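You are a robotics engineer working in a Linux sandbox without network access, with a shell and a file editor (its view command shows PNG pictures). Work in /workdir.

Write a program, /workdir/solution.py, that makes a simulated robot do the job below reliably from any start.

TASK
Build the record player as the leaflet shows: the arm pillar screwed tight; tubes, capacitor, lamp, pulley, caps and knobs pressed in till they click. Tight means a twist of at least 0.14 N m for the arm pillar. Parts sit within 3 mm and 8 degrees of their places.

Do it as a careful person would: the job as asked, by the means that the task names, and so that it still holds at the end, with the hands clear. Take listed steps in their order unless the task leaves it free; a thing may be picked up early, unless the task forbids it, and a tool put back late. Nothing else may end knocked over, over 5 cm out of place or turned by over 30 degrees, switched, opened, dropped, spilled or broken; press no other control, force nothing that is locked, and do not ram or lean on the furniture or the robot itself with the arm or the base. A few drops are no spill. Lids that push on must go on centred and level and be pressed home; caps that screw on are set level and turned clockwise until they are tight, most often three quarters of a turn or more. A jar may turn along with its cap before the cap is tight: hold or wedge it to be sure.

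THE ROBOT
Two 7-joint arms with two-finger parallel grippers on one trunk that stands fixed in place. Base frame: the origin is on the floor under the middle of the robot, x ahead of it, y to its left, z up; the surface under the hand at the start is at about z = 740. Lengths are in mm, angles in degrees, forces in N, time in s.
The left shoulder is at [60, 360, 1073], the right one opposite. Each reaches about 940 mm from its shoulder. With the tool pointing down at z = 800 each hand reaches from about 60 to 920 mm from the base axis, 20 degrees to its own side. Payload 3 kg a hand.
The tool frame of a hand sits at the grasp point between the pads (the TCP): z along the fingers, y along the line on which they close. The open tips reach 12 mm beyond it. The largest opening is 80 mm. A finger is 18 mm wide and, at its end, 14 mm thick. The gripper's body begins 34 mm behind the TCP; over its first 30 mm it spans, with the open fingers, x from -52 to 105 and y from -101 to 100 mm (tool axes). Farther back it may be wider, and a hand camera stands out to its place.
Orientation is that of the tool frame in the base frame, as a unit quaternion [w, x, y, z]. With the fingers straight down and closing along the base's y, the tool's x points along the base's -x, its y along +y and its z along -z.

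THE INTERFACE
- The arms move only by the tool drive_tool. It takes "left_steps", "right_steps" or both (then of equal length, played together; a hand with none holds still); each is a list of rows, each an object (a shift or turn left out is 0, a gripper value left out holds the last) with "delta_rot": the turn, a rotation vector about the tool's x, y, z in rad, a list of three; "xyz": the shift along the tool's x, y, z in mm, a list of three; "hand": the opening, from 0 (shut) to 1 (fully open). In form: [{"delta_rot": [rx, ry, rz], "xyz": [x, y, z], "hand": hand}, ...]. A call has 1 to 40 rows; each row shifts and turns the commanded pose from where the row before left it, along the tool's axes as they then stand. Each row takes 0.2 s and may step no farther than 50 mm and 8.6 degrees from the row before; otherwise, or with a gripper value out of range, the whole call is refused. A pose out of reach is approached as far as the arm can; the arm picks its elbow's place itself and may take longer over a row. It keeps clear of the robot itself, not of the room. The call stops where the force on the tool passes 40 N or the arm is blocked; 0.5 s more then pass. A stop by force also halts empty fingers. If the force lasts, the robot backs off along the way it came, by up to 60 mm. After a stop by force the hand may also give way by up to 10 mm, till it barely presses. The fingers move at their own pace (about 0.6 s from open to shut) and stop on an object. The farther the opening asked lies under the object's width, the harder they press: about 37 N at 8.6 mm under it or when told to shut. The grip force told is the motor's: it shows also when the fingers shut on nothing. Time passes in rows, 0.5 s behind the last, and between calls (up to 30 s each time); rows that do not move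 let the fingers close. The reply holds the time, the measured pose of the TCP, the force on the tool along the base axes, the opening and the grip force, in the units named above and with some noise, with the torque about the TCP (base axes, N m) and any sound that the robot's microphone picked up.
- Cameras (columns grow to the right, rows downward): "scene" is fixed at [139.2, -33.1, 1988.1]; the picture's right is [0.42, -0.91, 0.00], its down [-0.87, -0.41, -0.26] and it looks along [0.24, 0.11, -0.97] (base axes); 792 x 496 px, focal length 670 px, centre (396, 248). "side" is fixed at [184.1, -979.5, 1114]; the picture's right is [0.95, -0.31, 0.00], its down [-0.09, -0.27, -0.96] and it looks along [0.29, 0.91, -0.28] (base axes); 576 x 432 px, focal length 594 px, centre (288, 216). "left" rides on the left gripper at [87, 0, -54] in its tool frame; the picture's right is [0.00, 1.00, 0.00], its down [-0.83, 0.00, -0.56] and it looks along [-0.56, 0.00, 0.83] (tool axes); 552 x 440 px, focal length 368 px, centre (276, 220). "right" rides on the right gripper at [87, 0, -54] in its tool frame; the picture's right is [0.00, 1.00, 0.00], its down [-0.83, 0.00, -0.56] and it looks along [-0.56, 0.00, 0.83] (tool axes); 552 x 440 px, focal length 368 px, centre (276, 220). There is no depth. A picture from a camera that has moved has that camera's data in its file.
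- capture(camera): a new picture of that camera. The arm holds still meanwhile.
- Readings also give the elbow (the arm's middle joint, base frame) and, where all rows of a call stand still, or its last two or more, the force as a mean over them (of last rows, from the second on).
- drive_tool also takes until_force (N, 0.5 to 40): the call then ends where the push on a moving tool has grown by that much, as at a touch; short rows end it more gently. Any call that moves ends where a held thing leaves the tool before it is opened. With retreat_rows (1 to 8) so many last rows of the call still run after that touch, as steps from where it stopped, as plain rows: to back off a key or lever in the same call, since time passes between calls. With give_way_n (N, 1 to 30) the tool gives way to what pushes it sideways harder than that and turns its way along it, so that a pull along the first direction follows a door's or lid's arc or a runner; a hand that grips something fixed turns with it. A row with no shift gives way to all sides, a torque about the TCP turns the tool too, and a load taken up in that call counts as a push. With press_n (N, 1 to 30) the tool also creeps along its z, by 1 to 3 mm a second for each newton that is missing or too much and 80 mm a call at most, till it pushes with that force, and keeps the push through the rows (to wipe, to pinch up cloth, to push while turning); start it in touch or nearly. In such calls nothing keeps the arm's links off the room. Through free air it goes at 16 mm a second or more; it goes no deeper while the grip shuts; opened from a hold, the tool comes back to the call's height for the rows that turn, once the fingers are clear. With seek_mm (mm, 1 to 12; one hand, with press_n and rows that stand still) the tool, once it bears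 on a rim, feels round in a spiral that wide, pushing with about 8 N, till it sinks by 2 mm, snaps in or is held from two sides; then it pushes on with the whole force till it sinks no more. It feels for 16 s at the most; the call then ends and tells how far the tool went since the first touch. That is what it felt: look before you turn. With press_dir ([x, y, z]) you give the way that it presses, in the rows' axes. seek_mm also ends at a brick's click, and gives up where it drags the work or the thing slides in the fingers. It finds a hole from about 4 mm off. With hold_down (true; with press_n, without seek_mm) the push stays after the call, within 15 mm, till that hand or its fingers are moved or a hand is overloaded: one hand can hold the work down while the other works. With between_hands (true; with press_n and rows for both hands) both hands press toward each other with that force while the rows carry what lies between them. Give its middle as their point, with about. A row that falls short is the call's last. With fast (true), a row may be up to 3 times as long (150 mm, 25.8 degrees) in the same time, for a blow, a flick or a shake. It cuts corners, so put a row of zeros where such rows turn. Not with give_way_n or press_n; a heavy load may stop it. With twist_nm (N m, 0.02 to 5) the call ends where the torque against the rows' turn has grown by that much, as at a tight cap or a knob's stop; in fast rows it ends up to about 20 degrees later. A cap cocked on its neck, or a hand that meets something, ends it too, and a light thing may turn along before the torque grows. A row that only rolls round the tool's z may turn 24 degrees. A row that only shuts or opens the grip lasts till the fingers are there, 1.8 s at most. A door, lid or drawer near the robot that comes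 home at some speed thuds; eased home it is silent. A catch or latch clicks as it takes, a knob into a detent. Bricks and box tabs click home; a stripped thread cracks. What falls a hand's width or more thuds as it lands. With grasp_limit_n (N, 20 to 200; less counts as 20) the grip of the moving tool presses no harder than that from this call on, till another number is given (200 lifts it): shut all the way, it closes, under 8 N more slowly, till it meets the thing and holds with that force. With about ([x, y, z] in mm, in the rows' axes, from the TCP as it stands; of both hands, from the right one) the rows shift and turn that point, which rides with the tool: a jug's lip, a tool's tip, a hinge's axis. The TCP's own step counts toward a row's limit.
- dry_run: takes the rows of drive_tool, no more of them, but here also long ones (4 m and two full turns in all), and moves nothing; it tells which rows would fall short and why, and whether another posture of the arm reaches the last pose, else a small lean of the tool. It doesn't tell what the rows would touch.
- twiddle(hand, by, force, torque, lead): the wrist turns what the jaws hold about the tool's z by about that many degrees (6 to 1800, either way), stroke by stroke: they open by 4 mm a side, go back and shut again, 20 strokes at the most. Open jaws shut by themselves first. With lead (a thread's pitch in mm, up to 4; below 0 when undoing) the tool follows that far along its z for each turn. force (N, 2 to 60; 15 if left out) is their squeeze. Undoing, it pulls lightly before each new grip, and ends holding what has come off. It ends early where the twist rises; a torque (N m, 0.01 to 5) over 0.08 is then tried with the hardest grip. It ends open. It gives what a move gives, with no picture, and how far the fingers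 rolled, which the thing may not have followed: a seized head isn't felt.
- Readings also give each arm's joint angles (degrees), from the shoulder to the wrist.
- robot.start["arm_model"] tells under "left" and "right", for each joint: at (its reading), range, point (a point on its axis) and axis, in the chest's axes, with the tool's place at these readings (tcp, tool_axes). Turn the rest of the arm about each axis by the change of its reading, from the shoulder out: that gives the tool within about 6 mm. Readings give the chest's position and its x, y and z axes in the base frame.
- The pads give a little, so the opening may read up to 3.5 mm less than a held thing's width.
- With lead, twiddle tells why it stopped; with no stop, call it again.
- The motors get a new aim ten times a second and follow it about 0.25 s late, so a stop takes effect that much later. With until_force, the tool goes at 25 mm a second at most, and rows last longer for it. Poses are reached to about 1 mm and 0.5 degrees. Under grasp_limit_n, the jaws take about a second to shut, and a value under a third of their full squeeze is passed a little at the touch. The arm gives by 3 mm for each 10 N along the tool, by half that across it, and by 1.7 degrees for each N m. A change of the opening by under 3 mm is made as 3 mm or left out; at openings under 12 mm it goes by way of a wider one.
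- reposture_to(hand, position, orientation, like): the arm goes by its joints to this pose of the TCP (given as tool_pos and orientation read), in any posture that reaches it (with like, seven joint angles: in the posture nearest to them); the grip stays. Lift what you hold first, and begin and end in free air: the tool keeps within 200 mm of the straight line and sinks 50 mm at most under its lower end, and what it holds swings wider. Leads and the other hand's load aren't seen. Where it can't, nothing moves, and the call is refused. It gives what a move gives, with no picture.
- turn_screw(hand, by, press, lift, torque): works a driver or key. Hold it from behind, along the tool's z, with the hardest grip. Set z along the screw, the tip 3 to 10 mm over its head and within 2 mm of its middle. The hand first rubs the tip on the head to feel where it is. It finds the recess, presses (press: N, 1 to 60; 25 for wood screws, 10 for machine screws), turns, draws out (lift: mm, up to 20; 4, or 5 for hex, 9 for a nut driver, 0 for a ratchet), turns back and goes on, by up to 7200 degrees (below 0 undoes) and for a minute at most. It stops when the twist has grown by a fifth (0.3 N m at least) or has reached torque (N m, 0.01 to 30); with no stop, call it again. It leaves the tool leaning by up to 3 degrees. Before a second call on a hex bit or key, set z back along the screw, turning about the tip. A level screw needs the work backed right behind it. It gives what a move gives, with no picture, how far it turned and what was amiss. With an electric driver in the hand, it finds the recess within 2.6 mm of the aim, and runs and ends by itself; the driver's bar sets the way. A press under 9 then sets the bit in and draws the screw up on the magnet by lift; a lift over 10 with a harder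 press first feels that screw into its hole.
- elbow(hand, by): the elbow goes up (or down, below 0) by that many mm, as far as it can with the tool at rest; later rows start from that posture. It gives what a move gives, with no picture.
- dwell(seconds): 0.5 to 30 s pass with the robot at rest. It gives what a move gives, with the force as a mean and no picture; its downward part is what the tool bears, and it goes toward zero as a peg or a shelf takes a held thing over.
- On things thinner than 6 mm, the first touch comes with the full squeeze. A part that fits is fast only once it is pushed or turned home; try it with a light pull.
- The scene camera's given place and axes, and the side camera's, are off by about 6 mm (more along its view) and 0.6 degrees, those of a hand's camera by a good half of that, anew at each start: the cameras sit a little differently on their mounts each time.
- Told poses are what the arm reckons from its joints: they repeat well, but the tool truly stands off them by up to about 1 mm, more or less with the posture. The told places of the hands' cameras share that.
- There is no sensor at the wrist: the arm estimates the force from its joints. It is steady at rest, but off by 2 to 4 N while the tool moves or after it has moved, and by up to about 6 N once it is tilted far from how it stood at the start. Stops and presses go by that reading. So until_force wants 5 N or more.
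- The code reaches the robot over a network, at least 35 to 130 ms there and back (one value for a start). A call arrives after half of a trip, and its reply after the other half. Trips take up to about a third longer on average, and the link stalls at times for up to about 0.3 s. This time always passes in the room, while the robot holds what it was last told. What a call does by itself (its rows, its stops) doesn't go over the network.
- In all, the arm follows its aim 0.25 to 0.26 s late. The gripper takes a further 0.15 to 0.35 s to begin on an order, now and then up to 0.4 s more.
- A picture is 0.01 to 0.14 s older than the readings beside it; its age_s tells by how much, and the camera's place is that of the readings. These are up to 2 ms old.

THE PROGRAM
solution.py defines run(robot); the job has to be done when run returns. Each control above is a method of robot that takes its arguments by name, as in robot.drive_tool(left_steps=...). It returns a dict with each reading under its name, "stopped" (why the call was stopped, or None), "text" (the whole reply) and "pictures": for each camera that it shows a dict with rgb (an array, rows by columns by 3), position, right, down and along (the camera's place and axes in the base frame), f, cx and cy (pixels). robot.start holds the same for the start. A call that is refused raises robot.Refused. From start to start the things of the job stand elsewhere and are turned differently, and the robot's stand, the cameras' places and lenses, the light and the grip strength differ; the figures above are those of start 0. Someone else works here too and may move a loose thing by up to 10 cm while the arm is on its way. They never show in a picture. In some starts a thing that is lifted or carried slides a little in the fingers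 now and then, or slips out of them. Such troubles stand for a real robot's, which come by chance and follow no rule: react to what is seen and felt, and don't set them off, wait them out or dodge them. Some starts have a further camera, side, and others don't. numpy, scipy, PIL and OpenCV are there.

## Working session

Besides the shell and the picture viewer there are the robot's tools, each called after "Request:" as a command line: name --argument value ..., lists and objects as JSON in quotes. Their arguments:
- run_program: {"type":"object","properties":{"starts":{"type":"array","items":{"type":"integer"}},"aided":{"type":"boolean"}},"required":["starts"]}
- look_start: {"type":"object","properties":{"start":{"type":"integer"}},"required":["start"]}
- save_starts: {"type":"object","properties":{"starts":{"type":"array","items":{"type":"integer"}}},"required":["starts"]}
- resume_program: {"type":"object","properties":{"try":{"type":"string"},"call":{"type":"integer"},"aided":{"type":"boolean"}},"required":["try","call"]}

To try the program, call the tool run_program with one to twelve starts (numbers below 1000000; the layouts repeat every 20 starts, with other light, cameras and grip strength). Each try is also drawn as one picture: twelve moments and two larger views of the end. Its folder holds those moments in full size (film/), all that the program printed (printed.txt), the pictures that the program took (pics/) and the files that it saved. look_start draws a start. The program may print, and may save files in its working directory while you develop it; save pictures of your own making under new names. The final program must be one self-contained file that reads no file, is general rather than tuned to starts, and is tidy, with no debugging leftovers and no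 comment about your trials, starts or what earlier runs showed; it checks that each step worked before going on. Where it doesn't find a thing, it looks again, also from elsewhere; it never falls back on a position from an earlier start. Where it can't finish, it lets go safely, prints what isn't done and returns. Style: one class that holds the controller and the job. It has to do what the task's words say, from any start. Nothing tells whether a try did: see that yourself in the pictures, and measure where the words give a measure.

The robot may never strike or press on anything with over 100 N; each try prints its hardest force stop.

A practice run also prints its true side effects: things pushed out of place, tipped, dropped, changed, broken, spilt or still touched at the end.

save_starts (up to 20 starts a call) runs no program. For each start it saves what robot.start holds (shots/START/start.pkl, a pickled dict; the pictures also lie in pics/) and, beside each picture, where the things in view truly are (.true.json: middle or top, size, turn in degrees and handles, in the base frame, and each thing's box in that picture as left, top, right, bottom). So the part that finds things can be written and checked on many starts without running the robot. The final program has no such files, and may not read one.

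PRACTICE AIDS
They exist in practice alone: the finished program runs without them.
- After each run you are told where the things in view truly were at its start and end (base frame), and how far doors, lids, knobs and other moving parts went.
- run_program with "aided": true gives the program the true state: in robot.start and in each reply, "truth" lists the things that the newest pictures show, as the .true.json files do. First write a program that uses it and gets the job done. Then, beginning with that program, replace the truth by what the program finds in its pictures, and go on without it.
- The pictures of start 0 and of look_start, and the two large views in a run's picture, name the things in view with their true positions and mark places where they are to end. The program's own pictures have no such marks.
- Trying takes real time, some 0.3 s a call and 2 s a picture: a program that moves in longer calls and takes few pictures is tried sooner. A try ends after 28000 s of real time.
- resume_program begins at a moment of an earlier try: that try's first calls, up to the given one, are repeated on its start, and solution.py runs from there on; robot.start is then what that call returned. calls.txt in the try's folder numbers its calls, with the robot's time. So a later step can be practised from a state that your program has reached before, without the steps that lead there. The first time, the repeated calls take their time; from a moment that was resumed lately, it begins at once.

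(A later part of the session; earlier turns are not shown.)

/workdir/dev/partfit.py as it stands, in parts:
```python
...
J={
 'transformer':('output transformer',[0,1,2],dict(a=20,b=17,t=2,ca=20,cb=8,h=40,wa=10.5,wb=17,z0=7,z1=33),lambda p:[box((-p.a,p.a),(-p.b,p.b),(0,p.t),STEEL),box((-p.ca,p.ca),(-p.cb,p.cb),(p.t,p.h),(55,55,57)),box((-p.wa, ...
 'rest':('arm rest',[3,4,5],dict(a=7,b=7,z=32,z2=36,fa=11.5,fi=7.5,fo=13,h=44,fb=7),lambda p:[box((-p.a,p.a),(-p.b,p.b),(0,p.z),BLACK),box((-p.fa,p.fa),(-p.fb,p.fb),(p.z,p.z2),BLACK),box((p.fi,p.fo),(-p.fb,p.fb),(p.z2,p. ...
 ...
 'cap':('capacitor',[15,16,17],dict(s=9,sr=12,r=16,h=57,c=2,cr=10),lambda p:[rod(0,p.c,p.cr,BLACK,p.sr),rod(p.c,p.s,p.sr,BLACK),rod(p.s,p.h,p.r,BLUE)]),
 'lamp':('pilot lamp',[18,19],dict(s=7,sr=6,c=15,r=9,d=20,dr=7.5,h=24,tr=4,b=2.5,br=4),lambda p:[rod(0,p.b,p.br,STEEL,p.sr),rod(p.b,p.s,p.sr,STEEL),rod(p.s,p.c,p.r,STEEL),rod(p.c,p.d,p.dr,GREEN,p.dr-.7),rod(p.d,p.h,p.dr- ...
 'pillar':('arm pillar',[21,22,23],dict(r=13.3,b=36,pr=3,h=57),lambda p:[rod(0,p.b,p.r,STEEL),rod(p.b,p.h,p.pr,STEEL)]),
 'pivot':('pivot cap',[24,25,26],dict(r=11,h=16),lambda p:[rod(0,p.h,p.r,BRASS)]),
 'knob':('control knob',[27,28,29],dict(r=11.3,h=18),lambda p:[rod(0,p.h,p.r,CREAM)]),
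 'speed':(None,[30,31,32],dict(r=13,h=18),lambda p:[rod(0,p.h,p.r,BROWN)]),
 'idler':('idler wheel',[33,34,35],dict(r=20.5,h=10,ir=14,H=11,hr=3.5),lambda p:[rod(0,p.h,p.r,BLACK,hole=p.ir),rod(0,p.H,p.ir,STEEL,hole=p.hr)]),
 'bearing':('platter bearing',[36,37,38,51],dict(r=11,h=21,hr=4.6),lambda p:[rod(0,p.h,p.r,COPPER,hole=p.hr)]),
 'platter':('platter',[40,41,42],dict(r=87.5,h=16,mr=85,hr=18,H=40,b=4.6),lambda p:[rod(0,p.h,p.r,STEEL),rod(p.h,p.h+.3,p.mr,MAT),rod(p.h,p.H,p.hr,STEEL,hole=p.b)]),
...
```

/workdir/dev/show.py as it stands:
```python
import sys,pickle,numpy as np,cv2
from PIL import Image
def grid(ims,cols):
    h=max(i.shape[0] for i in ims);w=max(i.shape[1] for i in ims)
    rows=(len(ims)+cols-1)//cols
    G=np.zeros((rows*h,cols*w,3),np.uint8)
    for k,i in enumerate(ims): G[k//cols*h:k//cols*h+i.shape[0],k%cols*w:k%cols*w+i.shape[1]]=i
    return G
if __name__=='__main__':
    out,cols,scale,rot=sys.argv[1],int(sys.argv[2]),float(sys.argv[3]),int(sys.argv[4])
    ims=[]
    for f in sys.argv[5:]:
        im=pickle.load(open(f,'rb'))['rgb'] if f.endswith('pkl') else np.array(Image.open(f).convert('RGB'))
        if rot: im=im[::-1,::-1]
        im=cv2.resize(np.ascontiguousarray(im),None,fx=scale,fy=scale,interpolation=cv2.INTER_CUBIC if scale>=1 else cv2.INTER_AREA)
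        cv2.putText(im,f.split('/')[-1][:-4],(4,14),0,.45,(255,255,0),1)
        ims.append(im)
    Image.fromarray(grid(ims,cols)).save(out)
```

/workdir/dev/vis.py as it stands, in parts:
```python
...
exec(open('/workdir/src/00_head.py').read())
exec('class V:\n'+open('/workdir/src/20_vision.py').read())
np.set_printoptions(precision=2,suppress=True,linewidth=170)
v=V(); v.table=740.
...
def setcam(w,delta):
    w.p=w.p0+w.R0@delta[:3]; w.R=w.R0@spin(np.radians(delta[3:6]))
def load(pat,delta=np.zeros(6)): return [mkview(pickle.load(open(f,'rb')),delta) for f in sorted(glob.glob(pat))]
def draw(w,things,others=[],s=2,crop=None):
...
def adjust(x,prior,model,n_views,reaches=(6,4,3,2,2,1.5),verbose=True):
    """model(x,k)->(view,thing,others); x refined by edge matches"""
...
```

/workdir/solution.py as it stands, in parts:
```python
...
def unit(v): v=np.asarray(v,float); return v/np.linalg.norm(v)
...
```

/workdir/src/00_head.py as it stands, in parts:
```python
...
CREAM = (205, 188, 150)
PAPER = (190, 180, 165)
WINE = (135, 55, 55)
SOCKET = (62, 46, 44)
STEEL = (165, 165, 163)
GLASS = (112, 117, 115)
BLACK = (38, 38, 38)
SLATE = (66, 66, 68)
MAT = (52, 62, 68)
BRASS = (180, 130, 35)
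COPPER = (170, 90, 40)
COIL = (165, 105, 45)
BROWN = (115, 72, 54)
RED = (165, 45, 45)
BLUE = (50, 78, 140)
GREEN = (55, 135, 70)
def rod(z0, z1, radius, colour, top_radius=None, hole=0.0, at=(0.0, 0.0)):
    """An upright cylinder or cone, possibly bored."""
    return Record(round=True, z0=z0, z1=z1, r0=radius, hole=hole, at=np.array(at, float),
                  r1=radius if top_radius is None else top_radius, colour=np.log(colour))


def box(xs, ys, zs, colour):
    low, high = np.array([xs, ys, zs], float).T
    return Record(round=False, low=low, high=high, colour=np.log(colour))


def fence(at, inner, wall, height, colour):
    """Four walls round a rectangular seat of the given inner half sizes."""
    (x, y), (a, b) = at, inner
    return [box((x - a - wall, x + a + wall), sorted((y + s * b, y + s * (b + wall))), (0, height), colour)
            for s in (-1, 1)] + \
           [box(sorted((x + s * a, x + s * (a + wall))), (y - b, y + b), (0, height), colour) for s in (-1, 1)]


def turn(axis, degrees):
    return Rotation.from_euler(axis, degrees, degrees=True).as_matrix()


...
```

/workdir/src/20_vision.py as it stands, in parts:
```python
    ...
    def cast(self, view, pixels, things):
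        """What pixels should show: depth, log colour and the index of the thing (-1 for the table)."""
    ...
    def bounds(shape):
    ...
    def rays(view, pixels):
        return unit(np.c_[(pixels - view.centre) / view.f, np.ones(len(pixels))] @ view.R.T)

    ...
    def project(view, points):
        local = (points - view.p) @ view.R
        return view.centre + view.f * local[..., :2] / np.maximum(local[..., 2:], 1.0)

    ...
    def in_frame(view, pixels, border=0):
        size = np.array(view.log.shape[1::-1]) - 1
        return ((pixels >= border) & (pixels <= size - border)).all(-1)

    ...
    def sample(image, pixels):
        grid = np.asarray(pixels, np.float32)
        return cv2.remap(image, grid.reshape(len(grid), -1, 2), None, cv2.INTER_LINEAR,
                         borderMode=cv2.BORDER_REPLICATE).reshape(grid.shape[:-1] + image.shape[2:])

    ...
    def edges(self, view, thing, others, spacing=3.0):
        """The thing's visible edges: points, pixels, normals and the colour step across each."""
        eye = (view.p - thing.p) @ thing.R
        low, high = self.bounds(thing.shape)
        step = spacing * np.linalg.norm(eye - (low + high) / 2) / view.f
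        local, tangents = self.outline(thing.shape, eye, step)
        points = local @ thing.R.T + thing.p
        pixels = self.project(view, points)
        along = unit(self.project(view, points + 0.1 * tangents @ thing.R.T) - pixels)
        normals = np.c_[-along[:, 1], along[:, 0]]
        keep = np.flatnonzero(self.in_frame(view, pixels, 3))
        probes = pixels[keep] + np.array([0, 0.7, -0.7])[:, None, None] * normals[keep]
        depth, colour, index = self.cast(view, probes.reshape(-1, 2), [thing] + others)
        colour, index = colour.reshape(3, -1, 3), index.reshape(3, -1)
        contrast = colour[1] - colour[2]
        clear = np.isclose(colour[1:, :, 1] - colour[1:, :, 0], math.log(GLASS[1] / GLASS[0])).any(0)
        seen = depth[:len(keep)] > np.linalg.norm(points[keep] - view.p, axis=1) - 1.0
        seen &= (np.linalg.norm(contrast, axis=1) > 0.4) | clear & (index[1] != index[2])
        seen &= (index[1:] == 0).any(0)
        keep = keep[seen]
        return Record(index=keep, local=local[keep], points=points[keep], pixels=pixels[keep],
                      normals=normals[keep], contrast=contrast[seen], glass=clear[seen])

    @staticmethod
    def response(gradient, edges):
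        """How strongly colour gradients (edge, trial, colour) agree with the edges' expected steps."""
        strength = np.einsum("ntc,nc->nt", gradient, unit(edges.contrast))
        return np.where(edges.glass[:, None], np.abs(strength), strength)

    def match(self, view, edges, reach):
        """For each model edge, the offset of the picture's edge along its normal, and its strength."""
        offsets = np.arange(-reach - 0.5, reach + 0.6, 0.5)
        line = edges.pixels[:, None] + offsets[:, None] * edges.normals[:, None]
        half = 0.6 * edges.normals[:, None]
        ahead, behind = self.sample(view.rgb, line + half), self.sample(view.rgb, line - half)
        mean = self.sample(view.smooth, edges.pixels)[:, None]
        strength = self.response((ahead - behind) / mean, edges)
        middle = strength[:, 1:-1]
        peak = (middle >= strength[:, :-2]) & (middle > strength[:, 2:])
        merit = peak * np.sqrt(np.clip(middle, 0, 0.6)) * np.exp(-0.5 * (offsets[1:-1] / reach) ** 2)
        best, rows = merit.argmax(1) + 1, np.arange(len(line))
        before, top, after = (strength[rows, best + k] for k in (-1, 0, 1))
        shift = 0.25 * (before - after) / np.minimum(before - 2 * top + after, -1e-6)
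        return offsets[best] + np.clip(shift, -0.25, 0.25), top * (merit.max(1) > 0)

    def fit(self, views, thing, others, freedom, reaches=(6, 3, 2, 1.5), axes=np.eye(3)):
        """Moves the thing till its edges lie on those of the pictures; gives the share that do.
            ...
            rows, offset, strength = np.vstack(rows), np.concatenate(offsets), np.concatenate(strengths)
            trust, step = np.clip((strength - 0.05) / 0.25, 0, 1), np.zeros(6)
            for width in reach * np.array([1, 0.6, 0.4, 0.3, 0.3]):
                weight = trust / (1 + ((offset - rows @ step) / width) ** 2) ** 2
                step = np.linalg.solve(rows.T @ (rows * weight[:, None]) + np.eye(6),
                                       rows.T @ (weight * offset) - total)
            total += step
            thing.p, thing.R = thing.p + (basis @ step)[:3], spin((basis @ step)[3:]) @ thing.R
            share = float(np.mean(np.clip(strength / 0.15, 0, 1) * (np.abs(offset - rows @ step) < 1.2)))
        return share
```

View /workdir/view/a.png

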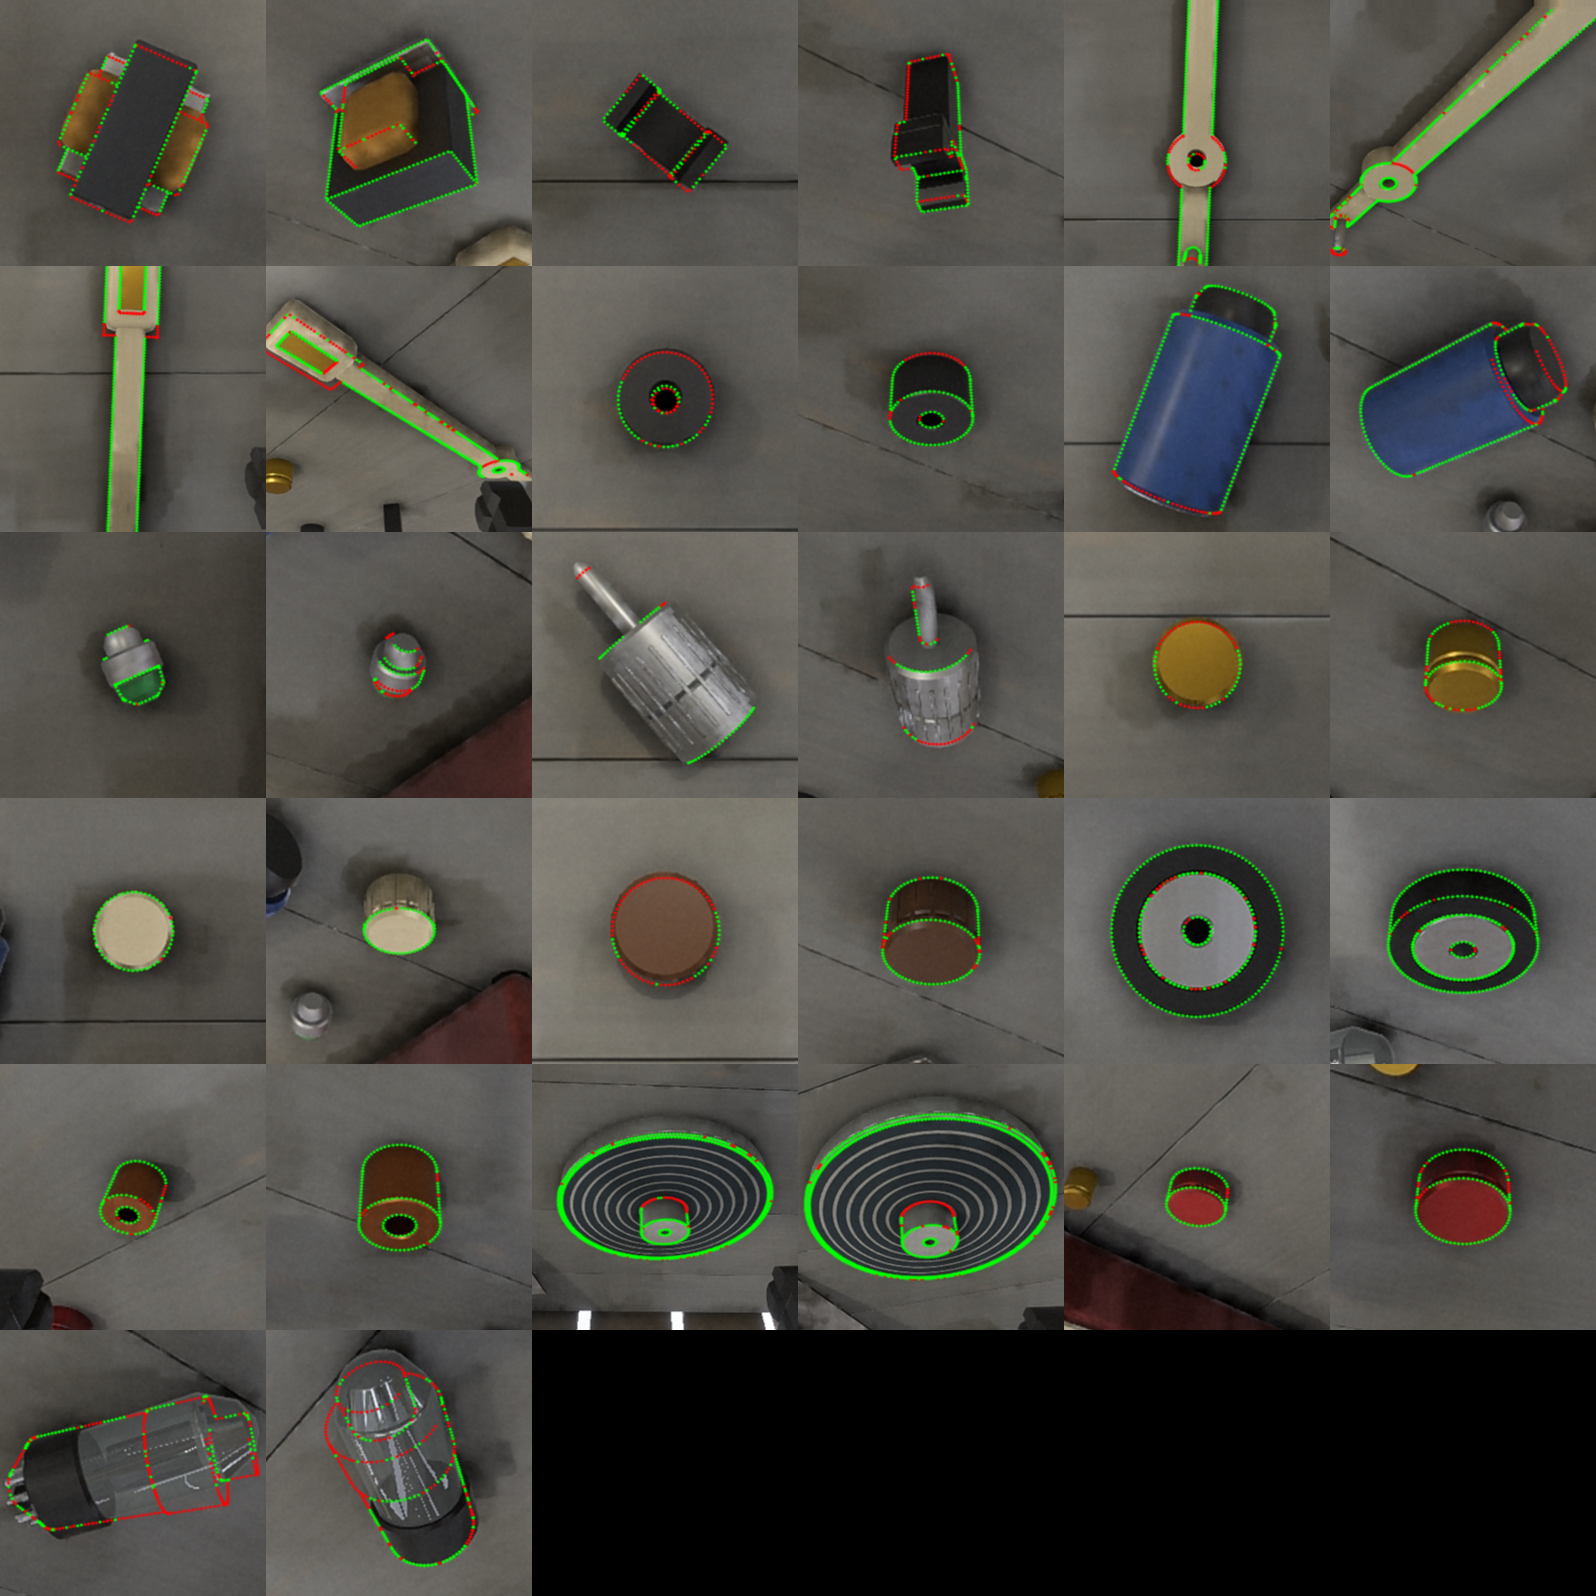

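```bash
cd /workdir
cat > src/10_models.py <<'EOF'
DECK_HALF = (121.0, 166.0)
DECK_HEIGHT = 62.0
PIN = (150, 148, 140)


def pin(at, radius, height, foot=0.0):
    """A steel pin with a tapered tip."""
    return [rod(foot, height - 4, radius, PIN, at=at), rod(height - 4, height, radius, PIN, 0.6 * radius, at=at)]


# The chassis, about the middle of its top: x to its back, y to its left.
DECK = [
    box((-121, 121), (-166, 166), (-0.3, 0), CREAM), box((-121, 121), (-166, 166), (-DECK_HEIGHT, -0.3), WINE),
    rod(0, 8.3, 15.2, SOCKET, hole=9.9, at=(96.7, 140.3)), rod(0, 8.3, 15.2, SOCKET, hole=9.9, at=(96.7, 90.2)),
    rod(0, 7.3, 17.8, SOCKET, hole=12.6, at=(96.7, 36.1)), rod(0, 6, 11.7, SOCKET, hole=6.9, at=(36.2, -60.1)),
    *fence((93.1, -27.5), (17.4, 20.7), 3, 6.2, PIN), *fence((-49.9, -122), (8.1, 8.1), 3.1, 10.5, SOCKET),
    *pin((-23.9, 68), 4, 60), *pin((-3, 28.1), 2.4, 16.5), rod(0, 3.2, 6, PIN, at=(-24.7, 7.4)),
    *pin((-24.7, 7.4), 3, 22, 3.2), *pin((-10, -60), 3, 16.5), *pin((-56, -60), 3, 16.5),
    *pin((-100, -60), 3, 16.5), rod(0, 15, 3.5, PIN, at=(62.6, -121.9))]

# The leaflet's board, about the middle of its lower edge, with z up along it.
LEAFLET_HALF = 211.0
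LEAFLET_LEAN = 31.0
LEAFLET = [box((0, 2), (-LEAFLET_HALF, LEAFLET_HALF), (0, 305), PAPER)]
LEAFLET_STAND = [box((20, 190), (-LEAFLET_HALF, LEAFLET_HALF), (0, 3), PAPER)]


def kind(shape, key, lies=None, symmetry=0):
    """A kind of part, about the middle of its underside as it is to stand.

    key: colour, place and radius of its most telling patch. lies: tilt and height of the origin
    when it lies on its side. symmetry: how many ways round it looks alike (0: it is round).
    """
    return Record(shape=shape, key=key, lies=lies, symmetry=symmetry)


KINDS = {
    "platter": kind([rod(0, 17.2, 87.2, STEEL), rod(17.2, 17.5, 84.5, MAT), rod(17.2, 38, 18.9, STEEL, hole=4.5)],
                    (MAT, (0, 0, 17), 80)),
    "tone arm": kind([box((-6, 6), (-130, -10), (0, 10.5), CREAM), rod(0, 11, 12, CREAM, hole=3.5),
                      box((-6, 6), (10, 49), (0, 6.5), CREAM), *pin((0, 40), 3, 26, 6.5),
                      box((-10.8, 10.8), (-168, -131), (0, 13.3), CREAM),
                      box((-5, 5), (-163, -139.5), (13.3, 14), BRASS)], (BRASS, (0, -151, 14), 6), symmetry=1),
    "transformer": kind([box((-19.6, 19.6), (-17, 17), (0, 3.5), STEEL), box((-19.8, 19.8), (-8, 8), (3.5, 40), (55, 55, 57)),
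                         box((-9.8, 9.8), (-16.4, 16.4), (5, 32.5), COIL)], ((55, 55, 57), (0, 0, 30), 14), symmetry=2),
    "capacitor": kind([rod(0, 3, 10, BLACK, 11.7), rod(3, 10, 11.7, BLACK), rod(10, 55.3, 15.7, BLUE)],
                      (BLUE, (0, 0, 33), 17), lies=(90, 16.0)),
    "idler wheel": kind([rod(0, 10, 20.6, BLACK, hole=14), rod(0, 10.2, 14, STEEL, hole=3.4)], (STEEL, (0, 0, 10), 12)),
    "tube": kind([rod(0, 10, 9, SLATE), rod(10, 26, 15.3, (50, 50, 50)), rod(26, 62, 13.3, GLASS),
                  rod(62, 73, 13.3, GLASS, 6)], (BLACK, (0, 0, 17), 11), lies=(94, 17.3)),
    "arm pillar": kind([rod(0, 36, 13.2, STEEL), *pin((0, 0), 2.9, 60, 36)], (STEEL, (0, 0, 18), 13), lies=(90, 13.2)),
    "spindle cap": kind([rod(0, 14.5, 16.1, RED)], (RED, (0, 0, 10), 15)),
    "speed knob": kind([rod(0, 17, 13.4, BROWN)], (BROWN, (0, 0, 12), 13)),
    "control knob": kind([rod(0, 17.2, 11.5, CREAM)], (CREAM, (0, 0, 15), 11)),
    "bearing": kind([rod(0, 20.7, 11, COPPER, hole=4.6)], (COPPER, (0, 0, 14), 11)),
    "pivot cap": kind([rod(0, 15.8, 10.8, BRASS)], (BRASS, (0, 0, 11), 11)),
    "pulley": kind([rod(0, 17, 7.9, BRASS)], (BRASS, (0, 0, 11), 8)),
    "lamp": kind([rod(0, 2.5, 4.6, STEEL, 6.3), rod(2.5, 6.8, 6.3, STEEL), rod(6.8, 15, 8.8, STEEL),
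                  rod(15, 20.3, 7.5, GREEN, 6.8), rod(20.3, 23.5, 6.8, GREEN, 3.7)], (GREEN, (0, 0, 19), 5), lies=(90, 9.0)),
    "arm rest": kind([box((-6.7, 6.7), (-6.7, 6.7), (0, 32), BLACK), box((-12.4, 12.4), (-7, 7), (32, 36), BLACK),
                      box((7.5, 13), (-7, 7), (36, 44.2), BLACK), box((-13, -7.5), (-7, 7), (36, 44.2), BLACK)],
                     (BLACK, (0, 0, 28), 11), symmetry=2),
    "counterweight": kind([rod(0, 15, 11.8, SLATE, hole=3.4)], ((52, 52, 53), (0, 0, 9), 11)),
}


EOF
python3 - <<'EOF'
import re
p='/workdir/src/20_vision.py'; s=open(p).read()
old=s[s.index("        contrast = colour[1] - colour[2]"):s.index("    def match(")]
new='''        contrast = colour[1] - colour[2]
        plain = np.linalg.norm(contrast, axis=1) > 0.4
        faint = ~plain & (index[1] != index[2])
        contrast[faint] = 1.0
        seen = depth[:len(keep)] > np.linalg.norm(points[keep] - view.p, axis=1) - 1.0
        seen &= (plain | faint) & (index[1:] == 0).any(0)
        keep = keep[seen]
        return Record(index=keep, points=points[keep], pixels=pixels[keep], normals=normals[keep],
                      contrast=unit(contrast[seen]), faint=faint[seen])

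    @staticmethod
    def response(gradient, edges):
        """How strongly colour gradients (edge, trial, colour) agree with the edges' expected steps."""
        strength = np.einsum("ntc,nc->nt", gradient, edges.contrast)
        return np.where(edges.faint[:, None], 0.7 * np.abs(strength), strength)

'''
s=s.replace(old,new)
s=s.replace("share = float(np.mean(np.clip(strength / 0.15, 0, 1) * (np.abs(offset - rows @ step) < 1.2)))","share = float(np.mean(np.clip(strength / 0.15, 0, 1) * (np.abs(offset - rows @ step) < 1.2)))")
open(p,'w').write(s)
EOF
cat > src/30_find.py <<'EOF'
    # ------------------------------------------------------------------ finding things

    def mosaic(self, views, height, hidden=()):
        """A map of how far a level plane looks lighter than the table, 4 mm to the cell."""
        grid = np.stack(np.meshgrid(np.arange(150, 1200, 4.0), np.arange(-800, 800, 4.0), [height], indexing="ij"), -1)[:, :, 0]
        total, count = np.zeros(grid.shape[:2]), np.zeros(grid.shape[:2])
        for view in views:
            index = self.expect(view, list(hidden))[1]
            light = view.log.mean(2)
            warm = view.log[..., 0] - view.log[..., 2]
            table = np.percentile(light[index < 0], 25)
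            pale = np.clip((light - table - 0.15) / 0.25, 0, 1) * np.clip((warm - np.percentile(warm, 15)) / 0.06, 0, 1)
            pixels = self.project(view, grid)
            open_ = self.in_frame(view, pixels) & (self.sample((index < 0).astype(np.float32), pixels) > 0.99)
            total += open_ * self.sample(pale.astype(np.float32), pixels)
            count += open_
        return grid, ((total - count / 2) / np.maximum(count, 1)).astype(np.float32)

    def find_patch(self, views, height, light, dark, yaws, hidden=()):
        """The place and turn at which one rectangle looks light and the rest of a larger one dark."""
        grid, pale = self.mosaic(views, height, hidden)
        cells = np.stack(np.meshgrid(*[np.arange(-260, 261, 4.0)] * 2, [0.0], indexing="ij"), -1)[:, :, 0]
        found = []
        for yaw in yaws:
            local = (cells @ turn("z", yaw))[..., :2]
            inner, outer = (((local >= low) & (local <= high)).all(-1) for low, high in (light, dark))
            kernel = inner / inner.sum() - (outer & ~inner) / (outer & ~inner).sum()
            score = cv2.filter2D(pale, -1, kernel.astype(np.float32), borderType=cv2.BORDER_CONSTANT)
            found.append((score.max(), yaw, grid[np.unravel_index(score.argmax(), score.shape)]))
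        return max(found, key=lambda item: item[0])[1:]

    def find_deck(self, views):
        half = np.array(DECK_HALF)
        yaw, place = self.find_patch(views, self.table + DECK_HEIGHT, (-half, half), (-half - 20, half + 20), range(-90, 90, 3))
        ways = [Record(name="chassis", shape=DECK, p=place, R=turn("z", yaw + more)) for more in (0, 180)]
        shares = [np.mean([self.fit([view], Record(**vars(deck)), [], (6, 6, 2, 0.3, 0.3, 2), (10, 6, 3, 2))
                           for view in views if self.in_frame(view, self.project(view, place), -50)] or [0.0]) for deck in ways]
        deck = ways[int(np.argmax(shares))]
        self.fit(views, deck, [], (6, 6, 2, 0, 0, 2), (10, 6, 4))
        return deck if max(shares) > 0.4 else None

    def find_leaflet(self, views):
        half = LEAFLET_HALF
        yaw, place = self.find_patch(views, self.table, ((0, -half), (30, half)), ((-25, -half - 30), (30, half + 30)),
                                     range(-45, 46, 2), [self.deck])
        board = Record(name="leaflet", shape=LEAFLET, p=place, R=turn("z", yaw) @ turn("y", LEAFLET_LEAN))
        share = self.fit(views, board, [self.deck], (6, 15, 0.5, 0, 1, 2), (14, 10, 6, 3, 2), turn("z", yaw))
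        return board if share > 0.3 else None

    def expect(self, view, things):
        """The picture that the known things and the fingers should give: log colours and indices."""
        height, width = view.log.shape[:2]
        pixels = np.stack(np.meshgrid(np.arange(1.5, width, 4), np.arange(1.5, height, 4)), -1)
        _, colour, index = self.cast(view, pixels.reshape(-1, 2), things + [view.fingers])
        colour, index = colour.reshape(*pixels.shape[:2], 3), index.reshape(pixels.shape[:2])
        return [cv2.resize(image.astype(np.float32), (width, height), interpolation=cv2.INTER_NEAREST) for image in (colour, index)]

    def balance(self, view, things):
        """Takes the light's strength and tint out of a picture, and marks what the known things don't explain."""
        expected, index = self.expect(view, things)
        flat = cv2.erode((np.abs(cv2.Laplacian(expected[..., 0], -1)) < 1e-3).astype(np.uint8), np.ones((7, 7))) > 0
        bare = flat & ((index < 0) | np.isclose(expected[..., 0], math.log(CREAM[0]), atol=0.01))
        gain = cv2.GaussianBlur(view.log, (0, 0), 0.8) - expected
        local = np.median(gain[bare], 0) if bare.any() else np.zeros(3)
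        for slack, size in ((0.3, 60), (0.15, 30), (0.1, 20)):
            weight = (bare * self.likeness(gain - local, np.zeros(3), 0.08, slack)).astype(np.float32)[::4, ::4, None] + 1e-4
            small = np.concatenate([(gain - local)[::4, ::4] * (weight - 1e-4), weight], 2).astype(np.float32)
            small = cv2.GaussianBlur(small, (0, 0), size / 4)
            local = local + cv2.resize(small[..., :3] / (small[..., 3:] + 0.01), view.log.shape[1::-1])
        view.plain = (gain - local + expected).astype(np.float32)
        view.odd = (bare * (1 - self.likeness(gain - local, np.zeros(3), 0.1, 0.22))).astype(np.float32)
        view.slopes = [cv2.Sobel(cv2.GaussianBlur(view.rgb, (0, 0), 0.8), -1, *order, scale=0.25) / view.smooth
                       for order in ((1, 0), (0, 1))]

    @staticmethod
    def likeness(seen, colour, hue_slack=None, light_slack=0.4):
        """How alike log colours are, from 0 to 1."""
        gap = seen - colour
        light = gap.mean(-1)
        if hue_slack is None:
            hue_slack = 0.09 + 0.25 * np.linalg.norm(colour - colour.mean(-1, keepdims=True), axis=-1)
        return np.exp(-0.5 * (((gap - light[..., None]) ** 2).sum(-1) / hue_slack ** 2 + (light / light_slack) ** 2))

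    def seeds(self, view, name, count=5):
        """Pixels at which the key patch of a kind of part may lie."""
        colour, _, radius = KINDS[name].key
        size = radius * view.f / (view.p[2] - self.table) * max(-view.R[2, 2], 0.7)
        key = (view.odd * self.likeness(view.plain, np.log(colour))).astype(np.float32)
        blob = cv2.GaussianBlur(key, (0, 0), 0.6 * size) - 0.8 * cv2.GaussianBlur(key, (0, 0), 1.5 * size)
        rows, columns = np.nonzero((blob == ndimage.maximum_filter(blob, int(2 * size) | 1)) & (blob > 0.07))
        order = np.argsort(-blob[rows, columns])[:count]
        return np.c_[columns, rows][order].astype(float)

    def guesses(self, view, name, pixel, pose, others):
        """The likeliest places of a part in a resting pose (tilt, height) whose key patch lies near a pixel."""
        model, (tilt, height) = KINDS[name], pose
        low, high = self.bounds(model.shape)
        step = min(15.0, 400 / np.linalg.norm(np.maximum(high - model.key[1], model.key[1] - low)))
        span = 360 if model.symmetry == 1 or tilt % 180 else 180 if model.symmetry else 1
        spacing = max(1.0, view.f / (view.p[2] - self.table))
        shifts = spacing * np.stack(np.meshgrid(*[np.arange(-6, 6.1, 1.5)] * 2), -1).reshape(-1, 2)
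        found = []
        for yaw in np.arange(0, span, step):
            R = turn("z", yaw) @ turn("y", tilt)
            key = R @ model.key[1]

            def place(at):
                ray = self.rays(view, at[None])[0]
                return view.p + ray * (height + key[2] - view.p[2]) / min(ray[2], -0.1) - key

            part = Record(name=name, shape=model.shape, R=R, p=place(pixel))
            edges = self.edges(view, part, others + [view.fingers], 4 * spacing)
            if len(edges.pixels) > 8:
                spots = edges.pixels[:, None] + shifts
                gradient = sum(self.sample(view.slopes[k], spots) * edges.normals[:, None, k:k + 1] for k in (0, 1))
                score = np.clip(self.response(gradient, edges) / 0.3, -0.3, 1).sum(0) / (len(spots) + 10)
                part.p = place(pixel + shifts[score.argmax()])
                found.append((score.max(), part))
        scores = np.array([score for score, _ in found])
        peaks = np.flatnonzero((scores >= np.roll(scores, 1)) & (scores >= np.roll(scores, -1)) & (scores > 0.25))
        return [found[k][1] for k in peaks[np.argsort(-scores[peaks])][:2]]

    def colour_fit(self, view, part, others):
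        """How well the part's colours agree with a picture, and how much of the part is in view."""
        low, high = self.bounds(part.shape)
        corners = np.array([np.where(corner, high, low) for corner in np.ndindex(2, 2, 2)])
        pixels = self.project(view, corners @ part.R.T + part.p)
        grid = np.stack(np.meshgrid(*np.linspace(pixels.min(0), pixels.max(0), 28).T), -1).reshape(-1, 2)
        whole = (self.cast(view, grid, [part])[2] == 0).sum()
        _, colour, index = self.cast(view, grid, [part] + others + [view.fingers])
        seen = (index == 0) & self.in_frame(view, grid)
        if not seen.any():
            return 0.0, 0.0
        return float(self.likeness(self.sample(view.plain, grid[seen]), colour[seen], None, 0.5).mean()), seen.sum() / whole

    def judge(self, views, part, others, reaches=(4, 2)):
        """Fits a resting part to the pictures that show it, and tells how sure that makes it."""
        shown = [view for view in views if self.in_frame(view, self.project(view, part.p), 30 - 2 * np.ptp(self.bounds(part.shape)))]
        shown = [view for view in shown if self.colour_fit(view, part, others)[1] > 0.5]
        if not shown:
            return 0.0
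        share = self.fit(shown, part, others, (4, 4, 0, 0, 0, 8), reaches)
        return share * math.sqrt(np.mean([self.colour_fit(view, part, others)[0] for view in shown]))

    def candidates(self, views, name, poses, others):
        """Every place at which the pictures may show a part of this kind, the surest first."""
        found = []
        for view in views:
            for pixel in self.seeds(view, name):
                for pose in poses:
                    for part in self.guesses(view, name, pixel, pose, others):
                        same = any(np.linalg.norm(part.p - old.p) < 4 and np.trace(part.R.T @ old.R) > 2.9 for old in found)
                        if not same and self.within_reach(part.p):
                            part.sure = self.judge(views, part, others)
                            found.append(part)
        return sorted(found, key=lambda part: -part.sure)

    def within_reach(self, point):
        return 180 < point[0] < 1050 and abs(point[1]) < 850

    def usual_pose(self, name):
        tilt, height = KINDS[name].lies or (0, 0.0)
        return tilt, self.table + height

    def overlap(self, part, others):
        """Whether the part would share its room with one of the others."""
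        core = np.array([np.mean(self.bounds([solid]), 0) for solid in part.shape]) @ part.R.T + part.p
        return bool(others) and self.distance(core, others).min() < 2.0

    @staticmethod
    def distance(points, things):
        """The distance of each point from the nearest of the things (below 0 inside)."""
        nearest = np.full(len(points), np.inf)
        for thing in things:
            local = (points - thing.p) @ thing.R
            for s in thing.shape:
                if s.round:
                    gap = np.c_[np.hypot(*(local[:, :2] - s.at).T) - max(s.r0, s.r1), np.maximum(s.z0 - local[:, 2], local[:, 2] - s.z1)]
                else:
                    gap = np.maximum(s.low - local, local - s.high)
                nearest = np.minimum(nearest, np.linalg.norm(np.maximum(gap, 0), axis=1) + np.minimum(gap.max(1), 0))
        return nearest

    def find_parts(self, views, names):
        """Looks for the named parts in their usual poses; the large kinds claim their places first."""
        known = self.things()
        for view in views:
            self.balance(view, known)
        for name in [name for name in KINDS if name in names]:
            wanted = names.count(name)
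            for part in self.candidates(views, name, [self.usual_pose(name)], known):
                if wanted and part.sure > SURE and not self.overlap(part, self.things()):
                    self.loose.append(part)
                    wanted -= 1

EOF
cat >> src/10_models.py <<'EOF'
SURE = 0.4

EOF
python3 - <<'EOF'
p='/workdir/dev/vis.py'; s=open(p).read()
s=s.replace("exec('class V:\\n'+open('/workdir/src/20_vision.py').read())","exec(open('/workdir/src/10_models.py').read())\nexec('class V:\\n'+open('/workdir/src/20_vision.py').read()+open('/workdir/src/30_find.py').read()+'''    def things(s): return [t for t in [s.deck,s.leaflet] if t]+s.loose\n''')")
open(p,'w').write(s)
EOF
cat > dev/findtest.py <<'EOF'
from vis import *
TN={'output transformer':'transformer','platter bearing':'bearing','motor pulley':'pulley','amplifier tube':'tube','pilot lamp':'lamp'}
def calib(W,deck):
    hs=['left','right']
    def model(x,k):
        w=copy.copy(W[k]); i=hs.index(w.hand); setcam(w,x[6*i:6*i+6])
        return w,Record(shape=DECK,p=x[12:15],R=turn('z',x[15])),[w.fingers]
    x=np.r_[np.zeros(12),deck.p,math.degrees(math.atan2(deck.R[1,0],deck.R[0,0]))]
    x,_=adjust(x,[.3,.3,.3,.04,.04,.04]*2+[3,3,.05,2],model,len(W),(8,5,3,2),False)
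    for w in W: i=hs.index(w.hand); setcam(w,x[6*i:6*i+6])
    deck.p=x[12:15]; deck.R=turn('z',x[15]); return x
for s in sys.argv[1:]:
    t0=time.time()
    W=load(f'runs/006_start{s}/shot*'); v.loose=[]; v.leaflet=None
    v.deck=v.find_deck(W); x=calib(W,v.deck); v.leaflet=v.find_leaflet(W); L=v.leaflet
    print('start',s,'deck',x[12:],'leaflet',None if L is None else (L.p-v.deck.p,Rotation.from_matrix(L.R).as_euler('ZYX',degrees=True)),round(time.time()-t0))
    for w in W: v.balance(w,v.things())
    known=v.things(); out=[]
    for n in KINDS:
        c=v.candidates(W,n,[v.usual_pose(n)],known); want=2 if n in('tube','control knob') else 1
        tr=[t for t in W[0].truth if TN.get(t['name'],t['name'])==n]; txt=n+':'
        for p in c:
            if v.overlap(p,v.things()): continue
            if want:
                v.loose.append(p); want-=1
                lo,hi=v.bounds(p.shape); ctr=p.p+p.R@((lo+hi)/2)
                e=min([np.linalg.norm(ctr[:2]-t['centre'][:2]) for t in tr] or [-1])
                txt+=' %.2f(e%.0f)'%(p.sure,e)
            else: txt+=' next %.2f'%p.sure; break
        out.append(txt+(' MISSING' if want else ''))
    print('  ','; '.join(out),round(time.time()-t0))
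    Image.fromarray(grid([draw(w,v.things(),s=1) for w in W],4)).save(f'view/f{s}.png')
EOF
export OMP_NUM_THREADS=1 OPENBLAS_NUM_THREADS=1; (python3 dev/findtest.py 0 1 2 3 4 > /tmp/a.txt 2>&1 &  python3 dev/findtest.py 5 6 7 8 9 > /tmp/b.txt 2>&1; wait); cat /tmp/a.txt /tmp/b.txt
```

```text
start 0 deck [470.94  99.94 806.65   0.13] leaflet (array([218.82,   9.3 , -66.92]), array([ 6.3 , 30.97, -0.  ])) 5
   platter: 0.44(e3); tone arm: 0.57(e4) next 0.16; transformer: 0.60(e4) next 0.28; capacitor: 0.52(e6); idler wheel: 0.90(e6) next 0.36; tube: 0.63(e6) 0.46(e5) next 0.35; arm pillar: 0.68(e4) next 0.36; spindle cap: 0.44(e6) next 0.13; speed knob: 0.63(e-1) next 0.35; control knob: 0.54(e147) 0.53(e891) next 0.47; bearing: 0.45(e5) next 0.39; pivot cap: 0.55(e4) next 0.16; pulley: 0.31(e5); lamp: 0.54(e4); arm rest: 0.61(e4) next 0.58; counterweight: 0.83(e4) next 0.34 46
start 1 deck [572.17 -48.87 798.99   0.08] leaflet (array([202.51, -19.6 , -58.88]), array([-0.42, 30.1 , -0.  ])) 5
   platter: MISSING; tone arm: 0.74(e3) next 0.14; transformer: 0.56(e3) next 0.37; capacitor: 0.64(e5); idler wheel: 0.43(e6) next 0.32; tube: 0.64(e3) 0.56(e204) next 0.40; arm pillar: 0.62(e5) next 0.45; spindle cap: 0.77(e3) next 0.12; speed knob: 0.59(e-1) next 0.32; control knob: 0.79(e3) 0.73(e4) next 0.31; bearing: 0.49(e915) next 0.43; pivot cap: 0.28(e919) next 0.19; pulley: 0.43(e-1); lamp: 0.51(e4); arm rest: 0.59(e3) next 0.47; counterweight: 0.78(e4) next 0.38 50
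start 2 deck [575.64  99.94 800.01   0.02] leaflet (array([236.11,  21.17, -59.29]), array([-3.01, 27.93,  0.  ])) 5
   platter: MISSING; tone arm: 0.83(e0) next 0.19; transformer: 0.66(e2) next 0.37; capacitor: 0.65(e1); idler wheel: 0.82(e1) next 0.38; tube: 0.70(e1) 0.69(e1) next 0.31; arm pillar: 0.64(e1) next 0.55; spindle cap: 0.78(e1) next 0.15; speed knob: 0.74(e-1) next 0.38; control knob: 0.86(e1) 0.79(e275) next 0.36; bearing: 0.59(e1) next 0.49; pivot cap: 0.67(e1) next 0.19; pulley: 0.68(e1); lamp: 0.59(e1); arm rest: 0.71(e1) next 0.52; counterweight: 0.75(e1) next 0.39 44
start 3 deck [471.58 -50.76 801.37  -0.05] leaflet (array([233.84, -28.31, -60.52]), array([-2.56, 29.11, -0.01])) 5
   platter: 0.30(e13); tone arm: 0.62(e3) next 0.18; transformer: 0.45(e4) next 0.35; capacitor: 0.54(e3); idler wheel: 0.58(e4) next 0.29; tube: 0.70(e4) 0.62(e3) next 0.38; arm pillar: 0.66(e4) next 0.51; spindle cap: 0.56(e4) next 0.09; speed knob: 0.67(e-1) next 0.31; control knob: 0.82(e5) 0.73(e229) next 0.36; bearing: 0.60(e3) next 0.54; pivot cap: 0.68(e4) next 0.21; pulley: 0.63(e4) next 0.11; lamp: 0.46(e4); arm rest: 0.61(e4) next 0.40; counterweight: 0.76(e4) next 0.30 43
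start 4 deck [623.42  49.78 804.05  -0.06] leaflet (array([235.95, -36.02, -63.79]), array([-2.61, 29.28, -0.  ])) 5
   platter: 0.35(e9); tone arm: 0.69(e3) next 0.25; transformer: 0.71(e1) next 0.31; capacitor: 0.55(e7); idler wheel: 0.65(e1) next 0.34; tube: 0.69(e1) 0.59(e1) next 0.36; arm pillar: 0.60(e0) next 0.45; spindle cap: 0.66(e1) next 0.15; speed knob: 0.59(e-1) next 0.37; control knob: 0.68(e68) 0.66(e1) next 0.36; bearing: 0.60(e0) next 0.40; pivot cap: 0.57(e1) next 0.17; pulley: 0.59(e2); lamp: 0.52(e2); arm rest: 0.47(e2) next 0.26; counterweight: 0.70(e1) next 0.31 42
start 5 deck [572.   100.74 800.88   0.01] leaflet (array([233.59,   4.98, -60.56]), array([-5.3 , 28.43,  0.  ])) 5
   platter: 0.74(e3); tone arm: 0.77(e4) next 0.20; transformer: 0.62(e3) next 0.32; capacitor: 0.54(e4); idler wheel: 0.86(e3) next 0.34; tube: 0.61(e0) 0.58(e7) next 0.33; arm pillar: 0.69(e2) next 0.43; spindle cap: 0.55(e3) next 0.13; speed knob: 0.73(e-1) next 0.37; control knob: 0.84(e3) 0.82(e423) next 0.51; bearing: 0.59(e3) next 0.48; pivot cap: 0.60(e3) next 0.23; pulley: 0.60(e3); lamp: 0.62(e4); arm rest: 0.51(e142) next 0.42; counterweight: 0.61(e2) next 0.38 54
start 6 deck [520.54  51.35 810.07  -0.06] leaflet (array([207.74,  32.72, -70.01]), array([-0.91, 30.09,  0.  ])) 5
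   platter: 0.30(e10); tone arm: 0.49(e3) next 0.13; transformer: 0.34(e883) next 0.32; capacitor: 0.37(e8) next 0.11; idler wheel: 0.54(e4) next 0.25; tube: 0.73(e2) 0.40(e613) next 0.35; arm pillar: 0.48(e1) next 0.41; spindle cap: 0.39(e3) next 0.09; speed knob: 0.36(e-1) next 0.30; control knob: 0.55(e80) 0.48(e751) next 0.47; bearing: 0.36(e380) next 0.35; pivot cap: 0.21(e386) next 0.18; pulley: 0.32(e5) next 0.14; lamp: 0.32(e6); arm rest: 0.50(e3) next 0.49; counterweight: 0.48(e4) next 0.33 50
start 7 deck [474.01  -0.69 802.2    0.03] leaflet (array([208.38, -44.51, -60.29]), array([-5.25, 28.95,  0.01])) 6
   platter: 0.17(e49); tone arm: 0.69(e1) next 0.20; transformer: 0.30(e410) next 0.25; capacitor: 0.77(e1); idler wheel: 0.63(e2) next 0.28; tube: 0.43(e6) 0.40(e645) next 0.32; arm pillar: 0.69(e1) next 0.52; spindle cap: 0.65(e0) next 0.10; speed knob: 0.70(e-1) next 0.30; control knob: 0.84(e309) 0.66(e1) next 0.38; bearing: 0.53(e1) next 0.43; pivot cap: 0.62(e1) next 0.22; pulley: 0.67(e2) next 0.16; lamp: 0.68(e0); arm rest: 0.67(e1) next 0.45; counterweight: 0.77(e1) next 0.42 43
start 8 deck [574.33   1.4  799.72   0.15] leaflet (array([ 173.81, -112.99,  -58.96]), array([ 2.37, 29.83, -0.02])) 5
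   platter: 0.23(e20); tone arm: 0.76(e2) next 0.15; transformer: 0.58(e1) next 0.23; capacitor: 0.76(e3); idler wheel: 0.86(e1) next 0.34; tube: 0.45(e4) 0.41(e513) next 0.39; arm pillar: 0.57(e24) next 0.46; spindle cap: 0.58(e3) next 0.16; speed knob: 0.62(e-1) next 0.52; control knob: 0.71(e2) 0.69(e425) next 0.50; bearing: 0.55(e2) next 0.49; pivot cap: 0.70(e1) next 0.25; pulley: 0.60(e2); lamp: 0.57(e1); arm rest: 0.52(e1) next 0.29; counterweight: 0.81(e1) next 0.35 45
start 9 deck [673.88 -44.98 801.04  -0.03] leaflet (array([243.63,  37.19, -61.05]), array([ 0.92, 31.05, -0.13])) 5
   platter: 0.27(e7); tone arm: 0.76(e6) next 0.16; transformer: 0.56(e5) next 0.29; capacitor: 0.62(e5); idler wheel: 0.77(e3) next 0.29; tube: 0.54(e2) 0.46(e2) next 0.36; arm pillar: 0.66(e5) next 0.46; spindle cap: 0.54(e3) next 0.14; speed knob: 0.57(e-1) next 0.39; control knob: 0.73(e280) 0.64(e5) next 0.23; bearing: 0.47(e2) next 0.34; pivot cap: 0.44(e5) next 0.21; pulley: 0.53(e2); lamp: 0.38(e9); arm rest: 0.55(e6) next 0.53; counterweight: 0.64(e6) next 0.34 52
```

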